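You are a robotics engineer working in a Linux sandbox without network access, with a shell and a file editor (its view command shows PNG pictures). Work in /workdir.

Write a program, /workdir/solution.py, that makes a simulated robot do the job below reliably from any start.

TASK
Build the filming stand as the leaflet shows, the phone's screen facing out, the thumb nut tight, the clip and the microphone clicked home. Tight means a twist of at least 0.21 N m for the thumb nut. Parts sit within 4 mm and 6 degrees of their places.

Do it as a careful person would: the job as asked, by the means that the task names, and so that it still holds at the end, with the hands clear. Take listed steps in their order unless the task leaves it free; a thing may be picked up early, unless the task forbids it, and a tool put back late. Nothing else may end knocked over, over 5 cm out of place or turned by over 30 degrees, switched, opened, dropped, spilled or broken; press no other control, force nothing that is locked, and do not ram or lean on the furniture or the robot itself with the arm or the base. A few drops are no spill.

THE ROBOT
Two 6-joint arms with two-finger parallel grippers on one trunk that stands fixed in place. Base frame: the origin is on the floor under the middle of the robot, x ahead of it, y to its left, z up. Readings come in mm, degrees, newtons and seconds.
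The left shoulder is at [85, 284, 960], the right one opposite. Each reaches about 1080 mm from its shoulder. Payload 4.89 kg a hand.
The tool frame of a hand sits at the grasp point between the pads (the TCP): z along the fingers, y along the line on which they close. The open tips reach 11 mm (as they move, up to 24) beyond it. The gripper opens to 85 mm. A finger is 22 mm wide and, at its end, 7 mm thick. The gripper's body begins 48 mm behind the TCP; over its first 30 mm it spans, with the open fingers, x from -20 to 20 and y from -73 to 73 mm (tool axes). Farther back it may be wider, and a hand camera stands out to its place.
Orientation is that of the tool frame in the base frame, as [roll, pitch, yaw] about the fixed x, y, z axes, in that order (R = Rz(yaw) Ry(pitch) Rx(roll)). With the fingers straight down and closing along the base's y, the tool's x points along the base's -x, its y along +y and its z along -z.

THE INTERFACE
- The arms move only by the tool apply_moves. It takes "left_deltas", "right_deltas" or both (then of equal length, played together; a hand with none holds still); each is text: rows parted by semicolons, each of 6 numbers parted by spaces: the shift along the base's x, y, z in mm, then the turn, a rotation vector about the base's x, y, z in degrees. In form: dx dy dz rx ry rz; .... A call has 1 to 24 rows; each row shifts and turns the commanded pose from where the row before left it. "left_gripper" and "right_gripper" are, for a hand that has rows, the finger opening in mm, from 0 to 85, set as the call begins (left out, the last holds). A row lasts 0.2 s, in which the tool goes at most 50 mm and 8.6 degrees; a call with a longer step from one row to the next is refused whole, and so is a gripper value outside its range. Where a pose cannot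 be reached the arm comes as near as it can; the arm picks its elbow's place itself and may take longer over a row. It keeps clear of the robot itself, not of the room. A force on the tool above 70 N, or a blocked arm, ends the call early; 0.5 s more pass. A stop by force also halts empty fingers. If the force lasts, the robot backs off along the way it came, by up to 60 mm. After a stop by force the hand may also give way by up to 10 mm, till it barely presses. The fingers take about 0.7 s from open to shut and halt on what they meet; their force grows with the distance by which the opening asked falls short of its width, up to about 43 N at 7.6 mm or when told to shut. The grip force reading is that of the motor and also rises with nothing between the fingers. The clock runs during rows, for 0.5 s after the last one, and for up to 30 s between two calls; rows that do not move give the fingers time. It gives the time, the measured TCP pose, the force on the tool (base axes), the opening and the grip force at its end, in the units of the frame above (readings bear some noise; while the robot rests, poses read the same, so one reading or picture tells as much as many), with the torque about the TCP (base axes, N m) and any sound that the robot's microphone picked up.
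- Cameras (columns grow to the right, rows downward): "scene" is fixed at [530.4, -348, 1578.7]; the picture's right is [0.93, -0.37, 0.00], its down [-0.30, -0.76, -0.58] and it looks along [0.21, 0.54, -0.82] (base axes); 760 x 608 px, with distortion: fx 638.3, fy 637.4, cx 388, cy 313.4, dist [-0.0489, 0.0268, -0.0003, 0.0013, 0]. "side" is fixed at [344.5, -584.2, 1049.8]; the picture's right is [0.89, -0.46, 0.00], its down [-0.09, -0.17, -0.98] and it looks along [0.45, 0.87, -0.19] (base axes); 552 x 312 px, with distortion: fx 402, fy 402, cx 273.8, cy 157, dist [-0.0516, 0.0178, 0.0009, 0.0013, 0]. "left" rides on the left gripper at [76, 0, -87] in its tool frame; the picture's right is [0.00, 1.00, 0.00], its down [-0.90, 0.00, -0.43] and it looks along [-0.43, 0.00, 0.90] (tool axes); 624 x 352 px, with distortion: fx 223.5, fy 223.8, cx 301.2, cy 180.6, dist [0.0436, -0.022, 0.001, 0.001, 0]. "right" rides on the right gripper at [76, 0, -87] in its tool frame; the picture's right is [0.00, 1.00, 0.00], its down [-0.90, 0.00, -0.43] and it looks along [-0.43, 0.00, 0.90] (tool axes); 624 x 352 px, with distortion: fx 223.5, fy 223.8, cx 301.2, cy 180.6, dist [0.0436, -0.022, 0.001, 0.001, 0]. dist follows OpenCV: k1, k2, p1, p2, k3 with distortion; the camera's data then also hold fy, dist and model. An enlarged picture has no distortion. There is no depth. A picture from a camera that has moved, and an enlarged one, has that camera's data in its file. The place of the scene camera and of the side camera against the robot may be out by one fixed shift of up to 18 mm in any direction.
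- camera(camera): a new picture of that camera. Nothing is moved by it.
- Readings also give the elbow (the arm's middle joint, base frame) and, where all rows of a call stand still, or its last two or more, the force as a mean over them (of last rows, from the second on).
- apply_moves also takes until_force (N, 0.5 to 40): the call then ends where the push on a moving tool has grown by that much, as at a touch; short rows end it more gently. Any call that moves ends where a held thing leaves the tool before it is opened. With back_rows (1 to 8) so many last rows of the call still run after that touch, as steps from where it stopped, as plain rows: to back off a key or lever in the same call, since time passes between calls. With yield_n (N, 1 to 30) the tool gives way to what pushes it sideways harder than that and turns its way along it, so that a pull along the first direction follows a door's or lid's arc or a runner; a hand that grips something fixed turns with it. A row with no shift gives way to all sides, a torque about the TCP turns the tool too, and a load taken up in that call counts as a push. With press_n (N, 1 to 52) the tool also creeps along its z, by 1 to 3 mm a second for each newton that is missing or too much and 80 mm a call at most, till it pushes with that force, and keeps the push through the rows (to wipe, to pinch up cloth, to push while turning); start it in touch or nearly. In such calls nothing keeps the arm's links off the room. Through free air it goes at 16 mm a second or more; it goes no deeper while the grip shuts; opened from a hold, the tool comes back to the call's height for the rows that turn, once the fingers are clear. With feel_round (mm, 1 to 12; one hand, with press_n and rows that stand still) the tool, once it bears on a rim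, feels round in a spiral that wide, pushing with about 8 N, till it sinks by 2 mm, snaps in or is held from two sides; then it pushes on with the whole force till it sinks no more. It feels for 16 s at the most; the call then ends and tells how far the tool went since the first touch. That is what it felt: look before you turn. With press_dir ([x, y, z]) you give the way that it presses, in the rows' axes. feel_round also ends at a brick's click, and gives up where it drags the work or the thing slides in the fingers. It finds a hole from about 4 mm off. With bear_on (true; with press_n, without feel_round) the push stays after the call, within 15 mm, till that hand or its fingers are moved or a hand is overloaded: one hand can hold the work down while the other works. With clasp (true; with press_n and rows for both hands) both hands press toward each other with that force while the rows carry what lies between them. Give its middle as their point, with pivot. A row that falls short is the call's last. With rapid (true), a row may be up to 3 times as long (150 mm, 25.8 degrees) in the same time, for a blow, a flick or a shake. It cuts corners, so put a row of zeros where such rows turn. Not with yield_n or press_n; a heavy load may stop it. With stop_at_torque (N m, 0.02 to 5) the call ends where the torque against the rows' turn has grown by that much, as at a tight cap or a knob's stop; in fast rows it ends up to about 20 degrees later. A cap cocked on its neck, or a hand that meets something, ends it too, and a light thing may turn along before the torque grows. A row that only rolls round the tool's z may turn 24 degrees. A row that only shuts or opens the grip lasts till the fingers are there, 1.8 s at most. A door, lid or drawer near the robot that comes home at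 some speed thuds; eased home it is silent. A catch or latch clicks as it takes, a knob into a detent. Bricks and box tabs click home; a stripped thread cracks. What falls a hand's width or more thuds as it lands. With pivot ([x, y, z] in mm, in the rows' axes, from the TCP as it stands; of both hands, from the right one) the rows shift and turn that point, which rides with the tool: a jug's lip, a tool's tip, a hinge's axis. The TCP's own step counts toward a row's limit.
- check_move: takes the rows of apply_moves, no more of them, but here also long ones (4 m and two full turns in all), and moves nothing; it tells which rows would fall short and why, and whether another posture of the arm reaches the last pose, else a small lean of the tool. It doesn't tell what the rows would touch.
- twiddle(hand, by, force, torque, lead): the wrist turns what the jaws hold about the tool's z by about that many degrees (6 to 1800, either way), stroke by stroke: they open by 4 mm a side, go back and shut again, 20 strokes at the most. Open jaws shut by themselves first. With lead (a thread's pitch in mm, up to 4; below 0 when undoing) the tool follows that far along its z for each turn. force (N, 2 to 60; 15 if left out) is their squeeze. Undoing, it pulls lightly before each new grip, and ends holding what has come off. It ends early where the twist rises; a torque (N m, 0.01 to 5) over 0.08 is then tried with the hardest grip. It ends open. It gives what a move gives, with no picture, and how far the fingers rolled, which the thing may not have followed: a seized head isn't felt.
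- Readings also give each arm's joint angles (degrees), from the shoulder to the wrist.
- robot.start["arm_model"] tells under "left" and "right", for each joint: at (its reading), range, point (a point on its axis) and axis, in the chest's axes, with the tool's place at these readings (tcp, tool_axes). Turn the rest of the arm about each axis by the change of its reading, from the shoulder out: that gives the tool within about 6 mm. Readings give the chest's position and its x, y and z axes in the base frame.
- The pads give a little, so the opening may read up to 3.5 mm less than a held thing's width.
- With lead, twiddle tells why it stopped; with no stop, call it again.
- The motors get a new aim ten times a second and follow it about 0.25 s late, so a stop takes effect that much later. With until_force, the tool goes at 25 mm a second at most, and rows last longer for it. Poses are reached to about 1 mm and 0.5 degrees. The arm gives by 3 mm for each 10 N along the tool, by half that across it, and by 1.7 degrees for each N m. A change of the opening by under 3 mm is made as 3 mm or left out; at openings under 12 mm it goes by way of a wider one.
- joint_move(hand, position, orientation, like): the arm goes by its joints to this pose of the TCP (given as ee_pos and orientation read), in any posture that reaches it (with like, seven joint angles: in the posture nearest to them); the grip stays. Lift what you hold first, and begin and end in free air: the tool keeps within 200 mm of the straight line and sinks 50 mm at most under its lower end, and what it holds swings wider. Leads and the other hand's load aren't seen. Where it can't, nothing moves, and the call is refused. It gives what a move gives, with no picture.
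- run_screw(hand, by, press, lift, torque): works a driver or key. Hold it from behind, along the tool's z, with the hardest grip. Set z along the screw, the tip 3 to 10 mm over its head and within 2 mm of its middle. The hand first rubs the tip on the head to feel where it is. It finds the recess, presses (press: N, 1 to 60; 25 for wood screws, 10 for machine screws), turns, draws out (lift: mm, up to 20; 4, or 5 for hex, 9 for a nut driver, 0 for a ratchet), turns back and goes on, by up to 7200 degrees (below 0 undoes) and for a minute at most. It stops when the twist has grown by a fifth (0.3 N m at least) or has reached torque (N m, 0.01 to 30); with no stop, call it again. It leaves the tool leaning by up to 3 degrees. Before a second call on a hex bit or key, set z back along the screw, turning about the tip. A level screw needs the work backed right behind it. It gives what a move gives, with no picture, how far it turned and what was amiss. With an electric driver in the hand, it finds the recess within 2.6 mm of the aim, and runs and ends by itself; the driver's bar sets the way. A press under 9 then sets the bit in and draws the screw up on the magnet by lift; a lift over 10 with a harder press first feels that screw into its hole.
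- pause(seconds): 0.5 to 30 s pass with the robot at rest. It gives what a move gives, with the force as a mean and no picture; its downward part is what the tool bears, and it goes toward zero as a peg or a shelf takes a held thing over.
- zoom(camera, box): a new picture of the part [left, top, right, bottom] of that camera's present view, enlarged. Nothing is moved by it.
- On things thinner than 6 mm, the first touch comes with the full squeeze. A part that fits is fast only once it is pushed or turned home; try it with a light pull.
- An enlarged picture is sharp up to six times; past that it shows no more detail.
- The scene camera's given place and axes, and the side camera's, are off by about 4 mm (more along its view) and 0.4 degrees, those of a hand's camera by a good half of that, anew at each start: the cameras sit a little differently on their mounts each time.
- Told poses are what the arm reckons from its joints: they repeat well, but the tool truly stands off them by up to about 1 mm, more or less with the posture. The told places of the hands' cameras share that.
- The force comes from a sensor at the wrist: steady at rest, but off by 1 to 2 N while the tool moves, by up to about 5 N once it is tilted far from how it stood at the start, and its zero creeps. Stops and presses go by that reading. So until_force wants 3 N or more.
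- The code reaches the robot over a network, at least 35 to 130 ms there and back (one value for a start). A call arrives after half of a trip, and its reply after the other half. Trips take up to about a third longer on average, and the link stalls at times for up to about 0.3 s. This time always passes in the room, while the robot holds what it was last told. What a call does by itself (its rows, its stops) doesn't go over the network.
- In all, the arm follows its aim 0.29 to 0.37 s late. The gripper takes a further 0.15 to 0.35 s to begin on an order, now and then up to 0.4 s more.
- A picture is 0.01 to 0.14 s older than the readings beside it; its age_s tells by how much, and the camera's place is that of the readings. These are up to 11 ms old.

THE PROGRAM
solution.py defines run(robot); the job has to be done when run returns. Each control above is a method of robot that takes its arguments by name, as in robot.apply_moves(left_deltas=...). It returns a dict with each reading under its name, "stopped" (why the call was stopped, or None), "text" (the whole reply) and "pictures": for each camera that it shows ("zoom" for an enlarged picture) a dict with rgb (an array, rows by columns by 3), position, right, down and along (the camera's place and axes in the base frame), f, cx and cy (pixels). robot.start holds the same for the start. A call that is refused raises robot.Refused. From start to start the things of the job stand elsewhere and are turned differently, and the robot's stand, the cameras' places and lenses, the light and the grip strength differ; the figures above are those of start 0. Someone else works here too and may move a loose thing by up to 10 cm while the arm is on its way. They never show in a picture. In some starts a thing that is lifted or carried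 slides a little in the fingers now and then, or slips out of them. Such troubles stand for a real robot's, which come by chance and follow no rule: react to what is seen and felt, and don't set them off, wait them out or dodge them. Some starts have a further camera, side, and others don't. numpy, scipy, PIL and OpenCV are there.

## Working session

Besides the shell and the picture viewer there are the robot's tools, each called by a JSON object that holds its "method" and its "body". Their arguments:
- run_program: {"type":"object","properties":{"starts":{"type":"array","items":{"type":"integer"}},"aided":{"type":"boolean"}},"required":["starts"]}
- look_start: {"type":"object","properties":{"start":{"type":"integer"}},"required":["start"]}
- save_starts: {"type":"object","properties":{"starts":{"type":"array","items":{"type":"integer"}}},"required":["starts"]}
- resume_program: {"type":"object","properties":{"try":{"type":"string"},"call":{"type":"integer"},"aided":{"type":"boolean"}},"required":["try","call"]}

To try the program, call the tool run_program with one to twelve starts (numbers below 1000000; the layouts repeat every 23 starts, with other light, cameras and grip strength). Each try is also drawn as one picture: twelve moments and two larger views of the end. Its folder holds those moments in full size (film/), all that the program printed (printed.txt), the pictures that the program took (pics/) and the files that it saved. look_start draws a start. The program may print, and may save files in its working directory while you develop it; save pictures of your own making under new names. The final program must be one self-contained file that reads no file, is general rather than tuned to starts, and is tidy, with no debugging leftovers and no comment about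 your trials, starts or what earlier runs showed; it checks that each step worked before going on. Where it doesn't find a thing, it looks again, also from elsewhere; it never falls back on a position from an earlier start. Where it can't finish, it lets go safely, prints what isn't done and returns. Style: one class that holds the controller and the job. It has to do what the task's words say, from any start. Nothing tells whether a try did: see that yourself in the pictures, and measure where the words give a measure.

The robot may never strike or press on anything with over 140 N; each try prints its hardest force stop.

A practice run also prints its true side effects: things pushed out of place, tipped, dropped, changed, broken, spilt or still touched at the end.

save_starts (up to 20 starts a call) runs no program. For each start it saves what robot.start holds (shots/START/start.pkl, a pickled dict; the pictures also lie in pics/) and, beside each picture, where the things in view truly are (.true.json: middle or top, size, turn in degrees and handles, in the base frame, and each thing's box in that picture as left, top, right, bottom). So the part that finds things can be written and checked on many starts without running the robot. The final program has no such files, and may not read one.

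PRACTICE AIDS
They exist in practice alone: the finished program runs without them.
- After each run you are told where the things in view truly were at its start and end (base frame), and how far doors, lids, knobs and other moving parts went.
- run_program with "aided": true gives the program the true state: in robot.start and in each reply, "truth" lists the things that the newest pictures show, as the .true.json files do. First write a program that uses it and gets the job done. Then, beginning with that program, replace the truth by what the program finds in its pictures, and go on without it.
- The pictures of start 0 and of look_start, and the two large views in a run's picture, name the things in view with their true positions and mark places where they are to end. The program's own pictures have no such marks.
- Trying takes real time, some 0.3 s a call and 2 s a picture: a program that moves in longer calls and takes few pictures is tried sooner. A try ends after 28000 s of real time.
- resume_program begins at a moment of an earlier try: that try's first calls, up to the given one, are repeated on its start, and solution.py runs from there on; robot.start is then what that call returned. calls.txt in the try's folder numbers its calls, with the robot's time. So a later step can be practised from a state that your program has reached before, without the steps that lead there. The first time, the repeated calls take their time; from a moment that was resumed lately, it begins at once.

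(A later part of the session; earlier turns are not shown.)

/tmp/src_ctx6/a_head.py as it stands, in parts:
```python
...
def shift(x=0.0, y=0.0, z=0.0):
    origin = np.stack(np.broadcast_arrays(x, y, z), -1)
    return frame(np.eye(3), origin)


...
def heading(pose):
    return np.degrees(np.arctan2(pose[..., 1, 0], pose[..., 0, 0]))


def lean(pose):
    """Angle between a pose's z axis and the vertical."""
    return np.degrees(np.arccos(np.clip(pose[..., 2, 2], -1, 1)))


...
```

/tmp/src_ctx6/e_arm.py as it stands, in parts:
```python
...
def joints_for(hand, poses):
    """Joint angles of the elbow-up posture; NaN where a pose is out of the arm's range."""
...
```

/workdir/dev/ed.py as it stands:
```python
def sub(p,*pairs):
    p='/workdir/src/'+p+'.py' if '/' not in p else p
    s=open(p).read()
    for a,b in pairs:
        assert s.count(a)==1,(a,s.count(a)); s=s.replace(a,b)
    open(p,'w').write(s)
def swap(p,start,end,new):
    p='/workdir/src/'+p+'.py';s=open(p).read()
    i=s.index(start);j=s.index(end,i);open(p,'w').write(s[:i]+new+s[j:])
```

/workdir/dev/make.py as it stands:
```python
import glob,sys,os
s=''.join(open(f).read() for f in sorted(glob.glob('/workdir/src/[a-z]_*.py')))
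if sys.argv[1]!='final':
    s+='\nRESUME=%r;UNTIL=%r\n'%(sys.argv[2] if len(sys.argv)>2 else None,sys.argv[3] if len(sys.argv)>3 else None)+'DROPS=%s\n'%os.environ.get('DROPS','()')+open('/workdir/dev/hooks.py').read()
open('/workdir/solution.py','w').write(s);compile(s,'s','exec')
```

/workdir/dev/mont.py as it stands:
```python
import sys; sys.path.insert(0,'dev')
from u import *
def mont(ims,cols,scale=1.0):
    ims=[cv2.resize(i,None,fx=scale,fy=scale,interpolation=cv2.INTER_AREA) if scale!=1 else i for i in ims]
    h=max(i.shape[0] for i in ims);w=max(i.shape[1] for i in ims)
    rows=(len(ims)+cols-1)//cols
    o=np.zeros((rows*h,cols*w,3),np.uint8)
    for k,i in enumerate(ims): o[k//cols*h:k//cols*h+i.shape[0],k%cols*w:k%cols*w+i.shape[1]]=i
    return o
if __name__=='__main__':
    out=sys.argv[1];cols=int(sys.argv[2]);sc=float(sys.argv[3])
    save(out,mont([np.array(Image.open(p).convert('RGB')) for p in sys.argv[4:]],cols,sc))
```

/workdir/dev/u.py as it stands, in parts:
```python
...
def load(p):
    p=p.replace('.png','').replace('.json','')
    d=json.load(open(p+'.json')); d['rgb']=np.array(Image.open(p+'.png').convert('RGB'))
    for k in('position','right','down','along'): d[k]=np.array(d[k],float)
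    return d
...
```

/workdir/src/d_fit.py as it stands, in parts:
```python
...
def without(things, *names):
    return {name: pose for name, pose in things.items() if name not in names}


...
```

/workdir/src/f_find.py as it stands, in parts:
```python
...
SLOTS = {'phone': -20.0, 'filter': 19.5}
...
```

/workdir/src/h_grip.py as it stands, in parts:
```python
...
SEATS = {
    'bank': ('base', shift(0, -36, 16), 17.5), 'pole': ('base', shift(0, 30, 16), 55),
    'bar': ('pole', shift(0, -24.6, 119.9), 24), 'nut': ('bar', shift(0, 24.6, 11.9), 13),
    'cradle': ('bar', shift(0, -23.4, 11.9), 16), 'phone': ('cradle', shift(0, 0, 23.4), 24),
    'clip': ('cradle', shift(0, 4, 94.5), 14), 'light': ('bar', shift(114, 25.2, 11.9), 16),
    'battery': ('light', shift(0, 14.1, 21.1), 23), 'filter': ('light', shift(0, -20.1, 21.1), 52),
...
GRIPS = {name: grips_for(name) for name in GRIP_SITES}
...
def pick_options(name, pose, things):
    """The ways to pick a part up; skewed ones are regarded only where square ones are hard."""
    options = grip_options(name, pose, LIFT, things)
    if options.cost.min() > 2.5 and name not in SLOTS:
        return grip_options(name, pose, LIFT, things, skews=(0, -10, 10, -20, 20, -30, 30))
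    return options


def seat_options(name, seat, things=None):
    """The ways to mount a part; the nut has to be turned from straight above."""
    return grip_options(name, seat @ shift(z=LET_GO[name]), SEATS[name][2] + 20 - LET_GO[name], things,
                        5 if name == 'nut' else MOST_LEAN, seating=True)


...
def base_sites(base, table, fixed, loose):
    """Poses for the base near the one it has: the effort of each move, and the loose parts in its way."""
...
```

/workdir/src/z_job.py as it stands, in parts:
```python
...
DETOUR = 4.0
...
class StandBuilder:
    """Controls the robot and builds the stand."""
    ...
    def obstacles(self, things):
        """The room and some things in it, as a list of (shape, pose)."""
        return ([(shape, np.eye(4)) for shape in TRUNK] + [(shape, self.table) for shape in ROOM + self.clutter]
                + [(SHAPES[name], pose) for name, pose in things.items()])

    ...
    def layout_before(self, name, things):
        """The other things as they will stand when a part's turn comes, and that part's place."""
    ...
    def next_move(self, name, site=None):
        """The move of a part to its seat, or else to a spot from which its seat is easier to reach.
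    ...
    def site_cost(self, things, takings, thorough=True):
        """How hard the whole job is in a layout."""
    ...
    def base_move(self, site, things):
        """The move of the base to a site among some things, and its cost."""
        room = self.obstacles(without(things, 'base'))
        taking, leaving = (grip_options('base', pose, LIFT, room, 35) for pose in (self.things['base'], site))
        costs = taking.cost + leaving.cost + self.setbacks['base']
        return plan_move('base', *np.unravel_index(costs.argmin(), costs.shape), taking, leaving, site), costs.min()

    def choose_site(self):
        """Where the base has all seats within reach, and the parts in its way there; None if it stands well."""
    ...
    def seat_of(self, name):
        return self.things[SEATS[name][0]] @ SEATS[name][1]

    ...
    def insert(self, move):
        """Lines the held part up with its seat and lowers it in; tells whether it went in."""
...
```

```bash
cd /workdir/dev; cat > t34.py <<'EOF'
# offline planning from w2_<layout>.pkl
from vis import *
for s in map(int,sys.argv[1:]):
    b=StandBuilder.__new__(StandBuilder);b.__dict__.update(pickle.load(open(f'w2_{s}.pkl','rb')));b.mounted=[]
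    b.setbacks={name: np.zeros((2, len(grips.pose))) for name, grips in GRIPS.items()}
    t=time.time();o=[]
    tk=lambda:{name: pick_options(name, b.things[name], b.obstacles(without(b.things, name))).cost for name in SEATS}
    o.append('%.1f'%b.site_cost(b.things,tk()))
    c=b.choose_site()
    if c:
        for n in c[1]: m=b.next_move(n,c[0]);b.things[n]=m.spot;o.append('clear '+n)
        m=b.base_move(c[0],b.things)[0];o.append('BASE %s %s %.0f'%(m.hand,(m.spot-b.things['base'])[:2,3].round(),(heading(m.spot)-heading(b.things['base'])+180)%360-180));b.things['base']=m.spot
        o.append('%.1f'%b.site_cost(b.things,tk()))
    o.append('%.0fs'%(time.time()-t))
    def do(n,early):
        for k in range(4):
            m=b.next_move(n)
            if m is None: o.append(n+' NONE');break
            if m.spot is None:
                j=joints_for(m.hand,shift(z=SEATS[n][2]+20)@b.seat_of(n)@m.leave)
                if not early: o.append('%s %s%d/%d e%d'%(n[:4],m.hand[0],180-lean(b.things[n]@m.take)+.5,180-lean(b.seat_of(n)@m.leave)+.5,np.nan_to_num(j[2])))
                break
            o.append('[%s %s %d>%s%d]'%(n,m.hand[0],180-lean(b.things[n]@m.take)+.5,m.spot[:2,3].round().astype(int),lean(m.spot)));b.things[n]=m.spot
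    for n in SEATS:
        if n=='bar':
            for p in list(SEATS)[3:]:
                if p not in SLOTS: do(p,True)
        do(n,False);b.things[n]=b.seat_of(n);b.mounted.append(n)
    print(s,'%.0fs'%(time.time()-t),'; '.join(o),flush=True)
EOF
export OMP_NUM_THREADS=1; (timeout 560 python t34.py 16 12 17 13 0 1 2 3 > /tmp/a.txt 2>&1 & timeout 560 python t34.py 14 15 4 5 6 8 9 10 11 > /tmp/b.txt 2>&1; wait); cat /tmp/a.txt /tmp/b.txt
```

```text
16 36s 60.4; BASE left [-40.  20.] 25; 12.1; 25s; bank l15/15 e42; pole l30/30 e65; [light l 30>[668 346]0]; [light l 0>[687 359]0]; [mic l 10>[644 182]94]; bar l15/15 e43; nut l0/0 e30; crad r30/30 e53; phon r15/15 e40; clip l30/30 e46; ligh l30/30 e32; batt l45/45 e39; filt l31/30 e17; mic l19/75 e98; foam l0/0 e50
12 58s 31.5; BASE left [  0. -10.] 12; 15.7; 43s; bank l0/0 e55; pole l30/30 e68; [nut l 0>[759 -22]0]; [light l 15>[ 696 -202]0]; bar l0/0 e52; nut l0/0 e55; crad r30/30 e32; phon l15/15 e68; clip r30/30 e46; ligh l15/15 e36; batt l30/30 e23; filt r45/45 e14; mic l5/90 e45; foam l30/30 e49
17 33s 43.3; BASE left [-30.  30.] 0; 7.8; 23s; bank l15/15 e50; pole l0/0 e37; [nut l 0>[922 440]0]; [mic l 26>[756 316]94]; bar l15/15 e47; nut l0/0 e37; crad l45/45 e70; phon l15/15 e47; clip l15/15 e31; ligh l45/45 e35; batt l45/45 e37; filt l30/30 e28; mic l4/90 e89; foam l0/0 e56
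13 24s 16.2; BASE left [-40.  20.] 0; 9.0; 18s; bank l15/15 e46; pole l45/45 e83; [nut r 30>[723 153]0]; [cradle r 0>[713   7]0]; bar l0/0 e33; nut l0/0 e42; crad l15/15 e39; phon l15/15 e41; clip l15/15 e40; ligh l30/30 e43; batt l30/30 e49; filt l30/30 e32; mic l4/90 e95; foam l15/15 e65
0 32s 31.1; BASE left [-10.   0.] 0; 7.3; 27s; bank l0/0 e56; pole l15/15 e74; [nut l 30>[922 440]0]; bar l0/0 e58; nut l0/0 e65; crad l15/15 e59; phon r14/15 e32; clip l0/0 e43; ligh l0/0 e71; batt l30/30 e101; filt r30/30 e27; mic l5/90 e87; foam r15/15 e65
1 24s 11.7; BASE left [-20.  10.] 0; 6.9; 21s; bank l15/15 e76; pole l0/0 e55; [nut l 30>[880 200]0]; bar l0/0 e54; nut l0/0 e55; crad r15/15 e30; phon l1/0 e32; clip l0/0 e41; ligh l15/15 e59; batt l0/0 e77; filt l4/0 e71; mic l34/60 e41; foam l15/15 e31
2 7s 3.3; 4s; bank r0/0 e111; pole r0/0 e98; bar r0/0 e101; nut r0/0 e98; crad r0/0 e95; phon r1/0 e100; clip r0/0 e93; ligh r0/0 e77; batt r0/0 e73; filt r5/0 e72; mic r4/90 e50; foam r0/0 e104
3 29s 31.2; BASE left [-10.  10.] 0; 8.9; 21s; bank r15/15 e41; pole l30/30 e46; [nut r 30>[701  53]0]; [cradle r 30>[ 728 -205]0]; [battery l 45>[720 322]0]; bar l0/0 e41; nut l0/0 e51; crad r15/15 e31; phon r15/15 e37; clip l15/15 e51; ligh l0/0 e43; batt l0/0 e50; filt r45/45 e41; mic l34/60 e95; foam l30/30 e50
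14 32s 43.9; BASE left [-20.   0.] 90; 17.5; 24s; bank l15/15 e51; pole l30/30 e71; [nut r 15>[725 -13]0]; [cradle r 30>[ 920 -116]0]; [light l 0>[865 327]0]; bar l15/15 e43; nut l0/0 e33; crad r30/30 e51; phon r15/15 e39; clip l30/30 e43; ligh l30/30 e36; batt l45/45 e21; filt r45/45 e22; mic l34/60 e109; foam l0/0 e56
15 33s 43.4; BASE left [-40.  20.] -12; 8.4; 22s; bank l0/0 e64; pole l30/30 e75; [nut l 30>[725  23]0]; [cradle r 30>[ 959 -171]0]; [mic l 4>[1014  442]94]; bar l0/0 e46; nut l0/0 e34; crad r30/30 e32; phon l0/0 e45; clip r30/30 e31; ligh l15/15 e45; batt l15/15 e34; filt r30/30 e45; mic l49/45 e87; foam l15/15 e36
4 12s 10.9; 4s; bank l0/0 e54; pole l15/15 e73; [nut r 30>[747 -91]0]; [cradle r 0>[ 680 -169]0]; [light l 15>[760 470]0]; bar l0/0 e53; nut l0/0 e57; crad l0/0 e43; phon l1/0 e49; clip l15/15 e52; ligh l15/15 e39; batt l30/30 e40; filt r45/45 e26; mic l34/60 e118; foam l0/0 e73
5 18s 31.2; BASE left [-20.  20.] -25; 8.7; 11s; bank l0/0 e61; pole l0/0 e30; [nut l 15>[723 171]0]; [cradle r 30>[ 861 -145]0]; [battery r 0>[677  53]0]; bar l0/0 e43; nut l0/0 e29; crad r30/30 e33; phon l0/0 e39; clip l0/0 e34; ligh l15/15 e51; batt l15/15 e41; filt r15/15 e48; mic l49/45 e66; foam l15/15 e35
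6 15s 8.2; 4s; bank l0/0 e38; pole l0/0 e50; [clip r 15>[ 677 -168]0]; bar l0/0 e41; nut l0/0 e50; crad r30/30 e57; phon l0/0 e30; clip l15/15 e48; ligh l0/0 e59; batt l60/60 e106; filt l4/0 e49; mic l37/60 e74; foam r0/0 e37
8 30s 44.3; BASE left [-80.  20.] 0; 7.8; 21s; bank l15/15 e72; pole l45/45 e59; [battery l 31>[949 360]0]; [mic l 26>[693 145]94]; bar l0/0 e50; nut l0/0 e39; crad r30/30 e29; phon l0/0 e49; clip l0/0 e40; ligh l15/15 e30; batt l15/15 e34; filt r30/30 e39; mic l34/60 e100; foam l15/15 e37
9 13s 4.2; 4s; bank r0/0 e110; pole r30/30 e115; [mic r 4>[ 644 -897]94]; bar r0/0 e100; nut r0/0 e96; crad r0/0 e94; phon r1/0 e99; clip r0/0 e92; ligh r15/15 e114; batt r0/0 e102; filt r5/0 e101; mic r19/75 e55; foam r15/15 e56
10 15s 5.4; 4s; bank r0/0 e123; pole r0/0 e118; bar r0/0 e116; nut r0/0 e118; crad r0/0 e108; phon r0/0 e111; clip r15/15 e100; ligh r15/15 e130; batt r0/0 e125; filt r4/0 e117; mic r4/90 e58; foam r0/0 e94
11 18s 32.2; BASE left [-40.  20.] -12; 8.4; 13s; bank l25/15 e58; pole l15/15 e34; [nut l 45>[719 302]0]; bar l0/0 e43; nut l0/0 e30; crad r30/30 e47; phon r15/15 e36; clip l0/0 e34; ligh l15/15 e46; batt l15/15 e35; filt r16/15 e44; mic l19/75 e86; foam l15/15 e38
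```

```bash
cd /workdir/dev; cat > t35.py <<'EOF'
from vis import *
for s in map(int,sys.argv[1:]):
    b=StandBuilder.__new__(StandBuilder);b.__dict__.update(pickle.load(open(f'w2_{s}.pkl','rb')));b.mounted=[]
    b.setbacks={name: np.zeros((2, len(grips.pose))) for name, grips in GRIPS.items()}
    t=time.time();self=b
    takings={name: pick_options(name, b.things[name], b.obstacles(without(b.things, name))).cost for name in SEATS}
    print(s,'base',b.things['base'][:2,3].round(),'%.0f'%heading(b.things['base']),{n:round(v.min(),1) for n,v in takings.items()})
    loose = {name: self.things[name] for name in SEATS if name not in SLOTS}
    fixed = self.obstacles(without(self.things, 'base', *loose))
    S=base_sites(self.things['base'], self.table, fixed, loose);print(len(S),'sites',time.time()-t);least=99;checks=0
    for i,(site, effort, blocking) in enumerate(S):
        if effort + 5 > least or time.time()-t>170: break
        things = without(self.things, *blocking) | {'base': site}
        if seat_options('nut', self.layout_before('nut', things)[1]).cost.min() > 2: continue
        c0=self.site_cost(things, takings, False)
        if effort + 1 + c0 < least:
            m=self.base_move(site, things)[1];c1=self.site_cost(things, takings);checks+=1
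            if effort+m+c1<least:
                least=effort+m+c1;print('  ',i,checks,'%.0fs'%(time.time()-t),(site-b.things['base'])[:2,3].round(),'%.0f'%((heading(site)-heading(b.things['base'])+180)%360-180),blocking,'eff %.1f move %.1f cheap %.1f full %.1f = %.1f'%(effort,m,c0,c1,least),flush=True)
    print('  end',i,checks,'%.0fs'%(time.time()-t))
EOF
export OMP_NUM_THREADS=1; (timeout 560 python t35.py 16 12 > /tmp/a.txt 2>&1 & timeout 560 python t35.py 14 > /tmp/b.txt 2>&1; wait); cat /tmp/a.txt /tmp/b.txt
```

```text
16 base [899.  21.] -8 {'bank': np.float64(0.0), 'pole': np.float64(0.5), 'bar': np.float64(0.0), 'nut': np.float64(0.0), 'cradle': np.float64(0.0), 'phone': np.float64(0.2), 'clip': np.float64(0.0), 'light': np.float64(0.5), 'battery': np.float64(0.0), 'filter': np.float64(0.6), 'mic': np.float64(0.2), 'foam': np.float64(0.0)}
3459 sites 1.1399381160736084
   334 1 3s [-40.  20.] 25 [] eff 1.2 move 0.4 cheap 7.8 full 12.1 = 13.7
   513 24 32s [-40.  40.] 25 [] eff 3.4 move 0.4 cheap 7.6 full 9.5 = 13.4
   543 27 36s [-60.  10.] 25 [] eff 3.5 move 0.4 cheap 7.1 full 9.1 = 13.0
   752 77 95s [-60.  20.] 50 [] eff 4.1 move 0.4 cheap 6.8 full 8.0 = 12.4
   762 79 97s [-60.  30.] 50 [] eff 4.1 move 0.4 cheap 6.6 full 7.6 = 12.1
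   802 80 99s [-60.  40.] 50 [] eff 4.2 move 0.4 cheap 6.5 full 7.5 = 12.1
   928 90 110s [-100.    0.] 50 [] eff 4.7 move 0.4 cheap 6.2 full 6.9 = 11.9
   1033 107 129s [-100.   30.] 90 [] eff 5.5 move 0.4 cheap 4.7 full 5.9 = 11.8
  end 1484 108 132s
12 base [810. 131.] -11 {'bank': np.float64(0.0), 'pole': np.float64(0.6), 'bar': np.float64(0.0), 'nut': np.float64(0.0), 'cradle': np.float64(0.7), 'phone': np.float64(0.2), 'clip': np.float64(0.0), 'light': np.float64(0.2), 'battery': np.float64(0.0), 'filter': np.float64(0.5), 'mic': np.float64(0.2), 'foam': np.float64(0.0)}
3631 sites 0.9305622577667236
   0 1 2s [0. 0.] 0 [] eff 0.0 move 0.0 cheap 6.6 full 31.5 = 31.5
   4 5 7s [ 0. 10.] 0 [] eff 0.2 move 0.0 cheap 6.6 full 31.0 = 31.2
   15 16 19s [-10.  20.] 0 [] eff 0.4 move 0.0 cheap 6.5 full 30.8 = 31.2
   24 25 29s [  0. -10.] 12 [] eff 0.4 move 0.0 cheap 6.6 full 15.7 = 16.2
   25 26 30s [ 0. 10.] 12 [] eff 0.4 move 0.0 cheap 7.0 full 9.3 = 9.7
   31 32 36s [-10.  10.] 12 [] eff 0.5 move 0.0 cheap 6.5 full 7.7 = 8.2
   88 52 60s [-20.  20.] 12 [] eff 0.7 move 0.0 cheap 6.5 full 7.3 = 8.1
  end 224 52 63s
14 base [872.  53.] -83 {'bank': np.float64(0.0), 'pole': np.float64(1.0), 'bar': np.float64(0.0), 'nut': np.float64(0.2), 'cradle': np.float64(1.1), 'phone': np.float64(0.2), 'clip': np.float64(0.3), 'light': np.float64(0.1), 'battery': np.float64(1.0), 'filter': np.float64(0.5), 'mic': np.float64(1.7), 'foam': np.float64(0.0)}
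3719 sites 1.8757760524749756
   417 1 4s [-30.  10.] 50 [] eff 3.5 move 0.4 cheap 10.9 full 43.9 = 47.9
   462 2 5s [-40.  10.] 50 [] eff 3.7 move 0.4 cheap 9.8 full 43.7 = 47.8
   488 4 7s [-40.  20.] 25 ['bar'] eff 3.7 move 0.4 cheap 10.3 full 43.5 = 47.7
   554 5 8s [-10.  10.] 90 [] eff 4.0 move 0.4 cheap 11.6 full 35.2 = 39.7
   558 6 10s [-60.  20.] 50 [] eff 4.1 move 0.4 cheap 9.8 full 34.6 = 39.0
   570 8 12s [-20.   0.] 90 [] eff 4.1 move 0.4 cheap 11.2 full 17.5 = 22.1
   616 13 18s [-20. -20.] 90 [] eff 4.3 move 0.4 cheap 11.9 full 17.0 = 21.6
   623 15 20s [-30.   0.] 90 [] eff 4.3 move 0.4 cheap 10.7 full 14.5 = 19.2
   637 17 23s [-30. -10.] 90 [] eff 4.3 move 0.4 cheap 10.8 full 14.2 = 19.0
   805 29 36s [-60.   0.] 0 ['bank'] eff 5.5 move 0.4 cheap 9.2 full 10.9 = 16.8
   811 31 38s [-60.  10.] 0 ['bank'] eff 5.5 move 0.4 cheap 8.8 full 10.6 = 16.5
   820 32 39s [-60.  20.] 0 ['bank'] eff 5.6 move 0.4 cheap 8.6 full 10.5 = 16.5
   865 39 47s [-10.   0.] -180 [] eff 5.8 move 1.0 cheap 9.4 full 9.5 = 16.2
   941 49 58s [-20.   0.] -180 [] eff 5.9 move 0.6 cheap 8.7 full 9.3 = 15.8
   973 53 62s [-20.  10.] -180 [] eff 6.0 move 0.5 cheap 8.7 full 8.9 = 15.3
   1093 61 72s [-30.  10.] -180 [] eff 6.1 move 0.4 cheap 7.6 full 8.6 = 15.1
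   1253 70 82s [-40.  20.] -180 [] eff 6.3 move 0.4 cheap 7.0 full 7.8 = 14.5
  end 2981 70 99s
```

```bash
cd /workdir/dev; cat > /tmp/e2.py <<'EOF'
import sys; sys.path.insert(0,'/workdir/dev')
from ed import sub, swap
swap('z_job','    def site_cost(self','    def base_move(self','''    def site_cost(self, things, takings, limit=np.inf):
        """How hard the whole job is in a layout: first by reach alone, then among the things; inf if over a limit."""
        costs = dict.fromkeys(takings, 0.0)
        for thorough, name in product((False, True), sorted(takings, key=lambda name: name not in HARD_TO_REACH)):
            later, seat = self.layout_before(name, things)
            seating = seat_options(name, seat, later if thorough else None).cost
            taking = pick_options(name, things[name], later).cost if thorough and name in SLOTS else takings[name]
            detour = np.inf if name in SLOTS else seating.min() + DETOUR
            costs[name] = min((taking + seating).min(), detour, 30)
            if np.linalg.norm(list(costs.values())) > limit:
                return np.inf
        return np.linalg.norm(list(costs.values()))

''')
swap('z_job','        best, least, checks = None','    # ---- handling','''        best, least = None, self.site_cost(self.things, takings)
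        if least < 10:
            return None
        loose = {name: self.things[name] for name in SEATS if name not in SLOTS}
        fixed = self.obstacles(without(self.things, 'base', *loose))
        for site, effort, blocking in base_sites(self.things['base'], self.table, fixed, loose):
            if effort + 7 > least:
                break
            things = without(self.things, *blocking) | {'base': site}
            if seat_options('nut', self.layout_before('nut', things)[1]).cost.min() < 2:
                cost = effort + self.site_cost(things, takings, min(least - effort - 1, 29))
                if cost < least and (cost := cost + self.base_move(site, things)[1]) < least:
                    best, least = (site, blocking), cost
        return best

''')
sub('z_job',("DETOUR = 4.0\n","DETOUR = 4.0\nHARD_TO_REACH = ('battery', 'filter', 'phone')\n"))
EOF
python /tmp/e2.py; python --version; export OMP_NUM_THREADS=1; (timeout 560 python t34.py 16 12 17 13 0 1 2 3 > /tmp/a.txt 2>&1 & timeout 560 python t34.py 14 15 4 5 6 8 9 10 11 > /tmp/b.txt 2>&1; wait); cat /tmp/a.txt /tmp/b.txt
```

```text
Python 3.13.15
16 36s 60.4; BASE left [-60.  30.] 50; 7.6; 24s; bank r15/15 e45; pole l30/30 e60; [nut r 0>[ 671 -216]0]; [light l 30>[714 -54]0]; [mic l 10>[644 182]94]; bar l15/15 e56; nut l0/0 e43; crad r15/15 e31; phon r15/15 e42; clip l15/15 e42; ligh l15/15 e39; batt l15/15 e45; filt l31/30 e30; mic l19/75 e96; foam l0/0 e46
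12 27s 31.5; BASE left [-10.  10.] 12; 7.7; 17s; bank l0/0 e60; pole l30/30 e44; [nut l 0>[759 -22]0]; [light l 15>[ 696 -202]0]; bar l0/0 e57; nut l0/0 e60; crad r30/30 e32; phon l15/15 e72; clip r30/30 e44; ligh l15/15 e42; batt l30/30 e30; filt l16/15 e33; mic l5/90 e106; foam l15/15 e63
17 23s 43.3; BASE left [-30.  20.] 0; 8.3; 15s; bank l15/15 e49; pole l0/0 e36; [nut l 0>[922 440]0]; [mic l 26>[697 290]94]; bar l15/15 e46; nut l0/0 e35; crad l45/45 e69; phon l15/15 e45; clip l15/15 e35; ligh l45/45 e34; batt l45/45 e36; filt l30/30 e26; mic l34/60 e103; foam l0/0 e55
13 16s 16.2; BASE left [-20.   0.] 0; 10.0; 11s; bank l15/15 e36; pole l45/45 e78; [nut r 30>[723 153]0]; [cradle r 0>[713   7]0]; bar l15/15 e46; nut l0/0 e31; crad r30/30 e37; phon l15/15 e30; clip l30/30 e52; ligh l30/30 e32; batt l30/30 e41; filt l45/45 e39; mic l4/90 e90; foam l15/15 e58
0 17s 31.1; BASE left [-10.   0.] 0; 7.3; 13s; bank l0/0 e56; pole l15/15 e74; [nut l 30>[922 440]0]; bar l0/0 e58; nut l0/0 e65; crad l15/15 e59; phon r14/15 e32; clip l0/0 e43; ligh l0/0 e71; batt l30/30 e101; filt r30/30 e27; mic l5/90 e87; foam r15/15 e65
1 12s 11.7; BASE left [0. 0.] 12; 7.3; 9s; bank l15/15 e73; pole l0/0 e46; [nut l 30>[880 200]0]; bar l0/0 e47; nut l0/0 e46; crad r30/30 e47; phon r30/30 e35; clip l0/0 e33; ligh l15/15 e52; batt l0/0 e70; filt r16/15 e40; mic l34/60 e35; foam l30/30 e36
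2 7s 3.3; 4s; bank r0/0 e111; pole r0/0 e98; bar r0/0 e101; nut r0/0 e98; crad r0/0 e95; phon r1/0 e100; clip r0/0 e93; ligh r0/0 e77; batt r0/0 e73; filt r5/0 e72; mic r4/90 e50; foam r0/0 e104
3 25s 31.2; BASE left [ 0. 10.] 0; 9.0; 18s; bank r15/15 e38; pole l30/30 e43; [nut r 30>[701  53]0]; [cradle r 30>[ 728 -205]0]; [battery l 45>[720 322]0]; bar l0/0 e37; nut l0/0 e48; crad r30/30 e49; phon r15/15 e34; clip l15/15 e48; ligh l0/0 e39; batt l0/0 e47; filt r45/45 e38; mic l34/60 e94; foam l30/30 e58
14 34s 43.9; BASE left [-40.  20.] -180; 7.8; 29s; bank l0/0 e35; pole l30/30 e69; [nut r 15>[725 -13]0]; bar l0/0 e39; nut l0/0 e48; crad r30/30 e50; phon r45/45 e31; clip l30/30 e64; ligh l0/0 e57; batt l30/30 e90; filt l30/30 e63; mic l34/60 e85; foam l15/15 e35
15 21s 43.4; BASE left [-40.  10.] -12; 8.6; 12s; bank l0/0 e63; pole l30/30 e74; [nut l 30>[727 -25]0]; [cradle r 30>[ 959 -171]0]; [mic l 4>[1014  442]94]; bar l0/0 e45; nut l0/0 e33; crad r30/30 e34; phon l0/0 e44; clip r30/30 e33; ligh l15/15 e43; batt l15/15 e32; filt r30/30 e46; mic l49/45 e81; foam l15/15 e42
4 31s 10.9; BASE left [-20.   0.] -12; 8.6; 26s; bank r0/0 e36; pole l15/15 e78; [nut r 30>[747 -91]0]; [light l 15>[ 680 -169]0]; bar l0/0 e58; nut l0/0 e61; crad r15/15 e28; phon r15/15 e44; clip l15/15 e53; ligh l15/15 e43; batt l30/30 e29; filt r45/45 e30; mic l34/60 e125; foam l0/0 e77
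5 12s 31.2; BASE left [-20.  20.] -25; 8.7; 6s; bank l0/0 e61; pole l0/0 e30; [nut l 15>[723 171]0]; [cradle r 30>[ 861 -145]0]; [battery r 0>[677  53]0]; bar l0/0 e43; nut l0/0 e29; crad r30/30 e33; phon l0/0 e39; clip l0/0 e34; ligh l15/15 e51; batt l15/15 e41; filt r15/15 e48; mic l49/45 e66; foam l15/15 e35
6 11s 8.2; 3s; bank l0/0 e38; pole l0/0 e50; [clip r 15>[ 677 -168]0]; bar l0/0 e41; nut l0/0 e50; crad r30/30 e57; phon l0/0 e30; clip l15/15 e48; ligh l0/0 e59; batt l60/60 e106; filt l4/0 e49; mic l37/60 e74; foam r0/0 e37
8 31s 44.3; BASE left [-80.  20.] 0; 7.8; 23s; bank l15/15 e72; pole l45/45 e59; [battery l 31>[949 360]0]; [mic l 26>[693 145]94]; bar l0/0 e50; nut l0/0 e39; crad r30/30 e29; phon l0/0 e49; clip l0/0 e40; ligh l15/15 e30; batt l15/15 e34; filt r30/30 e39; mic l34/60 e100; foam l15/15 e37
9 11s 4.2; 4s; bank r0/0 e110; pole r30/30 e115; [mic r 4>[ 644 -897]94]; bar r0/0 e100; nut r0/0 e96; crad r0/0 e94; phon r1/0 e99; clip r0/0 e92; ligh r15/15 e114; batt r0/0 e102; filt r5/0 e101; mic r19/75 e55; foam r15/15 e56
10 12s 5.4; 4s; bank r0/0 e123; pole r0/0 e118; bar r0/0 e116; nut r0/0 e118; crad r0/0 e108; phon r0/0 e111; clip r15/15 e100; ligh r15/15 e130; batt r0/0 e125; filt r4/0 e117; mic r4/90 e58; foam r0/0 e94
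11 12s 32.2; BASE left [-40.  20.] -12; 8.4; 8s; bank l25/15 e58; pole l15/15 e34; [nut l 45>[719 302]0]; bar l0/0 e43; nut l0/0 e30; crad r30/30 e47; phon r15/15 e36; clip l0/0 e34; ligh l15/15 e46; batt l15/15 e35; filt r16/15 e44; mic l19/75 e86; foam l15/15 e38
```

```bash
cd /workdir; ls runs/023_start14 | grep -v -E "^fit|^state|^search"; grep -E "base" runs/023_start14/log.txt | head -8 | cut -c1-200
```

```text
calls.txt
film
film.png
log.txt
pics
printed.txt
solution.py
survey.pkl
  33  239   23 stock leaflet 0.68 base 0.68 bar 0.62>0.66 rest 0.45>0.54 phone 0.48>0.47 filter 0.38>0.50 bank 0.57>0.59 cradle 0.52>0.59 battery 0.71 foam 0.75 nut 0.58>0.62 clip 0.55>0.58 mic 0.57>0
  35  285   59 move_base [831.7  63.2 739.8] 
  35  285   59  carry <base left #10 [831.7  63.2]>
  40  299   82   fit1 base lrs sup 0.76/1410 [ 0.5  0.   0.   0.   0.  -0. ]  
  42  302   82   check base old 0.81 new 0.80 merit 0.77 d 0
  46  310   93    pick_up <base left #10 [831.7  63.2]> -> True F [  0.4   0.1 -19.3] w 15.4/38
  46  310   93   put_down <base left #10 [831.7  63.2]> [831.7  63.2 739.8]
  49  313   94    fit2 base ls sup 0.77/993 [ 0.   0.  -0.2 -0.8 -0.5  0.1]  
```

```bash
cd /workdir; python dev/make.py dev; cp -r src /tmp/src_ctx8
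```

```text
(no output)
```

{"method": "run_program", "body": {"starts": [18,19,20,21,22,39]}}

```text
start 18: the program ran to its end; ended at 1065 s after 600 calls; force stops 0; side effects: none; picture: runs/024_start18/film.png
truly, at the start (base frame, mm): filming stand base middle [829.0, 89.0, 775.0], turned -95.0 degrees; power bank middle [696.0, 81.0, 770.0], turned 106.0 degrees; stand pole middle [664.0, 166.0, 812.0], turned 19.0 degrees; cross bar middle [789.0, 247.0, 757.0], turned 1.0 degrees; phone cradle middle [943.0, 17.0, 794.0], turned 93.0 degrees; phone middle [749.0, -163.0, 781.0], turned -83.0 degrees; video light middle [710.0, 430.0, 777.0], turned -78.0 degrees; light battery middle [963.0, 274.0, 768.0], turned 151.0 degrees; warm filter middle [787.0, -158.0, 777.0], turned -83.0 degrees; foam windscreen middle [963.0, 516.0, 763.0], turned -73.0 degrees; thumb nut middle [973.0, -140.0, 748.0], turned 16.0 degrees; phone clip middle [816.0, 324.0, 748.0], turned 159.0 degrees; microphone middle [921.0, 376.0, 752.0], turned 8.0 degrees; door lever middle [289.0, 672.0, 1021.0], turned to -0.0 degrees (shut 0.0, open 40.0); slotted wooden rest middle [769.0, -160.0, 751.0], turned -83.0 degrees; cheese waffle middle [714.0, -311.0, 789.0]
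truly, at the end (base frame, mm): filming stand base middle [819.0, 89.0, 775.0], turned -120.0 degrees; power bank middle [788.0, 107.0, 786.0], turned -120.0 degrees; stand pole middle [845.0, 74.0, 828.0], turned 60.0 degrees; cross bar middle [824.0, 86.0, 893.0], turned -121.0 degrees; phone cradle middle [803.0, 98.0, 942.0], turned -120.0 degrees; phone middle [803.0, 98.0, 947.0], turned -120.0 degrees; video light middle [789.0, -25.0, 925.0], turned -121.0 degrees; light battery middle [801.0, -32.0, 938.0], turned -121.0 degrees; warm filter middle [771.0, -15.0, 941.0], turned -121.0 degrees; foam windscreen middle [902.0, 172.0, 966.0], turned -179.0 degrees; thumb nut middle [845.0, 74.0, 896.0], turned 40.0 degrees; phone clip middle [807.0, 96.0, 991.0], turned -119.0 degrees; microphone middle [903.0, 172.0, 930.0], turned 104.0 degrees; door lever middle [289.0, 672.0, 1021.0], turned to -0.0 degrees (shut 0.0, open 40.0)
truly, parts that move: door lever turns from 0 (shut) to 40 (open) degrees: -0 at the start, -0 to -0 on the way, -0 at the end
mounted 12 calls 600 real 1478 cpu 195

start 19: the program ran to its end; ended at 943 s after 524 calls; force stops 0; side effects: none; picture: runs/024_start19/film.png
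truly, at the start (base frame, mm): filming stand base middle [856.0, 97.0, 775.0], turned 98.0 degrees; power bank middle [696.0, -32.0, 770.0], turned 2.0 degrees; stand pole middle [955.0, 402.0, 812.0], turned -159.0 degrees; cross bar middle [670.0, 329.0, 757.0], turned -91.0 degrees; phone cradle middle [862.0, -159.0, 794.0], turned 78.0 degrees; phone middle [743.0, -138.0, 781.0], turned -85.0 degrees; video light middle [825.0, 348.0, 777.0], turned 114.0 degrees; light battery middle [648.0, 22.0, 768.0], turned -8.0 degrees; warm filter middle [782.0, -135.0, 777.0], turned -85.0 degrees; foam windscreen middle [786.0, 494.0, 763.0], turned -34.0 degrees; thumb nut middle [785.0, 244.0, 748.0], turned -92.0 degrees; phone clip middle [955.0, -20.0, 748.0], turned -95.0 degrees; microphone middle [946.0, 319.0, 752.0], turned -101.0 degrees; door lever middle [289.0, 672.0, 1021.0], turned to -0.0 degrees (shut 0.0, open 40.0); slotted wooden rest middle [763.0, -136.0, 751.0], turned -85.0 degrees; cheese waffle middle [714.0, -311.0, 789.0]
truly, at the end (base frame, mm): filming stand base middle [856.0, 98.0, 775.0], turned 98.0 degrees; power bank middle [892.0, 102.0, 786.0], turned -82.0 degrees; stand pole middle [827.0, 94.0, 828.0], turned 98.0 degrees; cross bar middle [852.0, 98.0, 893.0], turned 97.0 degrees; phone cradle middle [875.0, 101.0, 942.0], turned 98.0 degrees; phone middle [875.0, 102.0, 947.0], turned 98.0 degrees; video light middle [811.0, 207.0, 925.0], turned 97.0 degrees; light battery middle [798.0, 205.0, 938.0], turned -83.0 degrees; warm filter middle [832.0, 209.0, 940.0], turned -83.0 degrees; foam windscreen middle [843.0, -18.0, 967.0], turned -136.0 degrees; thumb nut middle [827.0, 94.0, 897.0], turned 103.0 degrees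; phone clip middle [872.0, 101.0, 991.0], turned 99.0 degrees; microphone middle [842.0, -18.0, 931.0], turned 138.0 degrees; cheese waffle middle [714.0, -377.0, 789.0]; cheese waffle middle [714.0, -311.0, 789.0]; sausage patty middle [730.0, -507.0, 759.0], turned -90.0 degrees
truly, parts that move: door lever turns from 0 (shut) to 40 (open) degrees: -0 at the start, -0 to -0 on the way, -0 at the end
mounted 12 calls 524 real 1331 cpu 175

start 20: the program ran to its end; ended at 923 s after 545 calls; force stops 0; side effects: none; picture: runs/024_start20/film.png
truly, at the start (base frame, mm): filming stand base middle [892.0, 65.0, 775.0], turned 73.0 degrees; power bank middle [682.0, -109.0, 770.0], turned 25.0 degrees; stand pole middle [953.0, 417.0, 812.0], turned -14.0 degrees; cross bar middle [845.0, 268.0, 757.0], turned -14.0 degrees; phone cradle middle [995.0, -154.0, 794.0], turned 77.0 degrees; phone middle [792.0, -167.0, 781.0], turned -109.0 degrees; video light middle [703.0, 424.0, 777.0], turned -106.0 degrees; light battery middle [811.0, 372.0, 768.0], turned 25.0 degrees; warm filter middle [828.0, -180.0, 777.0], turned -109.0 degrees; foam windscreen middle [858.0, 501.0, 763.0], turned -59.0 degrees; thumb nut middle [713.0, 69.0, 748.0], turned 85.0 degrees; phone clip middle [655.0, -20.0, 748.0], turned -11.0 degrees; microphone middle [718.0, 525.0, 752.0], turned -161.0 degrees; door lever middle [289.0, 672.0, 1021.0], turned to -0.0 degrees (shut 0.0, open 40.0); slotted wooden rest middle [811.0, -174.0, 751.0], turned -109.0 degrees; cheese waffle middle [714.0, -311.0, 789.0]
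truly, at the end (base frame, mm): filming stand base middle [851.0, 46.0, 775.0], turned 60.0 degrees; power bank middle [882.0, 29.0, 786.0], turned 60.0 degrees; stand pole middle [825.0, 61.0, 828.0], turned 61.0 degrees; cross bar middle [847.0, 48.0, 893.0], turned 60.0 degrees; phone cradle middle [868.0, 37.0, 942.0], turned 60.0 degrees; phone middle [867.0, 37.0, 947.0], turned 60.0 degrees; video light middle [881.0, 161.0, 925.0], turned 60.0 degrees; light battery middle [870.0, 168.0, 938.0], turned -120.0 degrees; warm filter middle [900.0, 150.0, 941.0], turned -120.0 degrees; foam windscreen middle [769.0, -38.0, 966.0], turned -122.0 degrees; thumb nut middle [826.0, 61.0, 897.0], turned 99.0 degrees; phone clip middle [865.0, 39.0, 991.0], turned 60.0 degrees; microphone middle [769.0, -38.0, 931.0], turned -160.0 degrees; cheese waffle middle [714.0, -377.0, 789.0]; cheese waffle middle [714.0, -311.0, 789.0]; sausage patty middle [730.0, -507.0, 759.0], turned -90.0 degrees
truly, parts that move: door lever turns from 0 (shut) to 40 (open) degrees: -0 at the start, -0 to -0 on the way, -0 at the end
mounted 12 calls 545 real 1338 cpu 172

start 21: the program did not end by itself; ended at 330 s after 213 calls; force stops 0; side effects: none; picture: runs/024_start21/film.png
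truly, at the start (base frame, mm): filming stand base middle [886.0, 49.0, 775.0], turned 1.0 degrees; power bank middle [779.0, -183.0, 770.0], turned 2.0 degrees; stand pole middle [771.0, 396.0, 812.0], turned -2.0 degrees; cross bar middle [823.0, 225.0, 757.0], turned 9.0 degrees; phone cradle middle [976.0, -164.0, 794.0], turned -19.0 degrees; phone middle [688.0, -47.0, 781.0], turned -103.0 degrees; video light middle [719.0, 543.0, 777.0], turned -31.0 degrees; light battery middle [932.0, 435.0, 768.0], turned 164.0 degrees; warm filter middle [725.0, -55.0, 777.0], turned -103.0 degrees; foam windscreen middle [881.0, 514.0, 763.0], turned -135.0 degrees; thumb nut middle [709.0, 98.0, 748.0], turned 10.0 degrees; phone clip middle [789.0, 319.0, 748.0], turned 118.0 degrees; microphone middle [948.0, 356.0, 752.0], turned -121.0 degrees; slotted wooden rest middle [707.0, -51.0, 751.0], turned -103.0 degrees; door lever middle [289.0, 672.0, 1021.0], turned to -0.0 degrees (shut 0.0, open 40.0); cheese waffle middle [714.0, -311.0, 789.0]
truly, at the end (base frame, mm): filming stand base middle [866.0, 79.0, 775.0], turned 12.0 degrees; power bank middle [874.0, 44.0, 786.0], turned 12.0 degrees; stand pole middle [860.0, 109.0, 828.0], turned 13.0 degrees; cross bar middle [865.0, 85.0, 893.0], turned 13.0 degrees; phone cradle middle [976.0, -164.0, 794.0], turned -19.0 degrees; phone middle [688.0, -47.0, 781.0], turned -103.0 degrees; video light middle [670.0, 117.0, 777.0], turned 67.0 degrees; light battery middle [932.0, 435.0, 768.0], turned 164.0 degrees; warm filter middle [725.0, -55.0, 777.0], turned -103.0 degrees; foam windscreen middle [881.0, 514.0, 763.0], turned -135.0 degrees; thumb nut middle [795.0, -52.0, 748.0], turned 86.0 degrees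; phone clip middle [789.0, 319.0, 748.0], turned 118.0 degrees; microphone middle [948.0, 356.0, 752.0], turned -121.0 degrees; slotted wooden rest middle [707.0, -51.0, 751.0], turned -103.0 degrees; leaflet middle [1110.0, 134.0, 873.0], turned -86.0 degrees; cheese waffle middle [714.0, -311.0, 789.0]
truly, parts that move: door lever turns from 0 (shut) to 40 (open) degrees: -0 at the start, -0 to -0 on the way, -0 at the end

start 22: the program ran to its end; ended at 1070 s after 566 calls; force stops 0; side effects: none; picture: runs/024_start22/film.png
truly, at the start (base frame, mm): filming stand base middle [847.0, 68.0, 775.0], turned 1.0 degrees; power bank middle [654.0, -110.0, 770.0], turned -76.0 degrees; stand pole middle [878.0, 381.0, 812.0], turned -9.0 degrees; cross bar middle [761.0, 264.0, 757.0], turned 174.0 degrees; phone cradle middle [935.0, -142.0, 794.0], turned 77.0 degrees; phone middle [758.0, -137.0, 781.0], turned -104.0 degrees; video light middle [785.0, 464.0, 777.0], turned -35.0 degrees; light battery middle [685.0, 130.0, 768.0], turned 97.0 degrees; warm filter middle [795.0, -146.0, 777.0], turned -104.0 degrees; foam windscreen middle [665.0, 552.0, 763.0], turned 129.0 degrees; thumb nut middle [727.0, 1.0, 748.0], turned 127.0 degrees; phone clip middle [650.0, 41.0, 748.0], turned 147.0 degrees; microphone middle [903.0, 465.0, 752.0], turned 21.0 degrees; door lever middle [289.0, 672.0, 1021.0], turned to -0.0 degrees (shut 0.0, open 40.0); slotted wooden rest middle [777.0, -142.0, 751.0], turned -104.0 degrees; cheese waffle middle [714.0, -311.0, 789.0]
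truly, at the end (base frame, mm): filming stand base middle [857.0, 78.0, 775.0], turned 13.0 degrees; power bank middle [865.0, 43.0, 786.0], turned -167.0 degrees; stand pole middle [850.0, 107.0, 828.0], turned 14.0 degrees; cross bar middle [856.0, 83.0, 893.0], turned 13.0 degrees; phone cradle middle [862.0, 60.0, 942.0], turned 14.0 degrees; phone middle [862.0, 60.0, 947.0], turned 14.0 degrees; video light middle [961.0, 136.0, 924.0], turned 13.0 degrees; light battery middle [958.0, 149.0, 938.0], turned 13.0 degrees; warm filter middle [965.0, 115.0, 940.0], turned 13.0 degrees; foam windscreen middle [740.0, 81.0, 966.0], turned 0.0 degrees; thumb nut middle [851.0, 107.0, 897.0], turned 145.0 degrees; phone clip middle [861.0, 64.0, 992.0], turned 14.0 degrees; microphone middle [740.0, 81.0, 931.0], turned -150.0 degrees; door lever middle [289.0, 672.0, 1021.0], turned to -0.0 degrees (shut 0.0, open 40.0); cheese waffle middle [714.0, -377.0, 789.0]; cheese waffle middle [714.0, -311.0, 789.0]
truly, parts that move: door lever turns from 0 (shut) to 40 (open) degrees: -0 at the start, -0 to -0 on the way, -0 at the end
mounted 12 calls 566 real 1533 cpu 202

start 39: the program ran to its end; ended at 1137 s after 617 calls; force stops 0; side effects: none; picture: runs/024_start39/film.png
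truly, at the start (base frame, mm): filming stand base middle [899.0, 22.0, 775.0], turned -8.0 degrees; power bank middle [682.0, -34.0, 770.0], turned 93.0 degrees; stand pole middle [912.0, 444.0, 812.0], turned -120.0 degrees; cross bar middle [818.0, 198.0, 757.0], turned -5.0 degrees; phone cradle middle [878.0, -178.0, 794.0], turned -72.0 degrees; phone middle [761.0, -200.0, 781.0], turned -96.0 degrees; video light middle [690.0, 469.0, 777.0], turned -85.0 degrees; light battery middle [693.0, 59.0, 768.0], turned -165.0 degrees; warm filter middle [799.0, -204.0, 777.0], turned -96.0 degrees; foam windscreen middle [914.0, 294.0, 763.0], turned -170.0 degrees; thumb nut middle [737.0, -69.0, 748.0], turned 77.0 degrees; phone clip middle [769.0, 311.0, 748.0], turned -178.0 degrees; microphone middle [796.0, 405.0, 752.0], turned 69.0 degrees; door lever middle [289.0, 622.0, 1021.0], turned to -0.0 degrees (shut 0.0, open 40.0); slotted wooden rest middle [781.0, -202.0, 751.0], turned -96.0 degrees; cheese waffle middle [714.0, -361.0, 789.0]
truly, at the end (base frame, mm): filming stand base middle [839.0, 51.0, 775.0], turned 42.0 degrees; power bank middle [862.0, 24.0, 786.0], turned 42.0 degrees; stand pole middle [819.0, 73.0, 828.0], turned -137.0 degrees; cross bar middle [836.0, 55.0, 893.0], turned 43.0 degrees; phone cradle middle [852.0, 38.0, 942.0], turned 43.0 degrees; phone middle [853.0, 39.0, 947.0], turned 43.0 degrees; video light middle [901.0, 153.0, 924.0], turned 43.0 degrees; light battery middle [892.0, 162.0, 938.0], turned -137.0 degrees; warm filter middle [915.0, 137.0, 940.0], turned 43.0 degrees; foam windscreen middle [737.0, -4.0, 966.0], turned 161.0 degrees; thumb nut middle [819.0, 73.0, 897.0], turned 9.0 degrees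; phone clip middle [850.0, 41.0, 992.0], turned 44.0 degrees; microphone middle [736.0, -4.0, 931.0], turned -176.0 degrees; cheese waffle middle [714.0, -427.0, 789.0]; cheese waffle middle [714.0, -361.0, 789.0]; waffle stand middle [715.0, -395.0, 766.0], turned -90.0 degrees
truly, parts that move: door lever turns from 0 (shut) to 40 (open) degrees: -0 at the start, -0 to -0 on the way, -0 at the end
mounted 12 calls 617 real 1666 cpu 319
```

```bash
cd /workdir; cat runs/024_start21/printed.txt | tail -20; tail -25 runs/024_start21/log.txt | cut -c1-200; tail -5 runs/024_start21/calls.txt | cut -c1-200; dmesg 2>/dev/null | tail -3; cat /sys/fs/cgroup/memory.events /sys/fs/cgroup/memory.max /sys/fs/cgroup/memory.peak 2>/dev/null
```

```text
 143  478  228   fit12 nut lrs sup 0.69/286 [ 0.8  0.  -0.8  0.2  1.4 -0. ]  
 146  484  232   >> apply_moves follow stopped in row 8 (left hand): touch; the commanded pose now lies on the row's line, as far along as the tool got
 148  489  237 carry <light left #14 [670.2 117.5]>
 152  497  246  fit13 light ls sup 0.53/1064 [1.1 0.1 0.  0.  0.  0.1]  
 154  500  246  check light old 0.69 new 0.69 merit 0.56 d 1
 163  510  262   pick_up <light left #14 [670.2 117.5]> -> True F [ 1.8  1.5 -1. ] w 18.2/43
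 163  510  262  put_down <light left #14 [670.2 117.5]> [670.2 117.5 740. ]
 168  519  268   fit14 light lrs sup 0.62/1119 [-1.9  0.1  2.6  0.1  0.7  0. ] RIVAL 
 171  524  272   >> apply_moves follow stopped in row 8 (left hand): touch; the commanded pose now lies on the row's line, as far along as the tool got
 173  528  278 bring bar
 173  528  278  carry <bar left #26 seat>
 179  539  290   fit15 bar lrs sup 0.68/1517 [-0.1  0.4  0.   0.  -0.   0. ]  
 181  541  290   check bar old 0.67 new 0.67 merit 0.66 d 0
 190  552  305    pick_up <bar left #26 seat> -> True F [ 0.  -0.4 -1.1] w 31.9/44
 194  557  308   fit16 bar lrs sup 0.69/1036 [ 1.1 -0.   0.4 -0.2  0.2 -0.2]  
 194  557  308   fit16 pole lrs sup 0.64/809 [0.2 0.2 0.3 0.1 0.1 0.1]  
 199  566  313   fit17 bar lrs sup 0.70/1073 [ 0.2  0.  -0.2  0.1 -0.2  0.1]  
 199  566  313   fit17 pole lrsl sup 0.66/648 [ 0.1 -0.3  0.1  0.2  0.  -0.1]  
 206  577  324    lower -> -0.06 F [-0.1  0.1  6.4] w 31.9/44
 206  577  324   ease [-0.1  0.1  6.4] h -0.1
 213  584  330   fit18 bar lrs sup 0.72/1571 [-0.2 -0.3 -0.  -0.3 -0.1  0.2]  
 213  584  330   fit18 pole lrs sup 0.60/544 [-0.1 -0.3 -0.  -0.2  0.   0.2]  
 213  584  330    offset bar -> [-0.  -0.  -0.  -0.1 -0.2 -0. ] 
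 213  584  330 bring nut
 213  585  330  carry <nut left #25 seat>
209 328.2 s apply_moves
210 329.9 s apply_moves
211 330.0 s zoom
212 330.0 s zoom
213 330.1 s zoom
```

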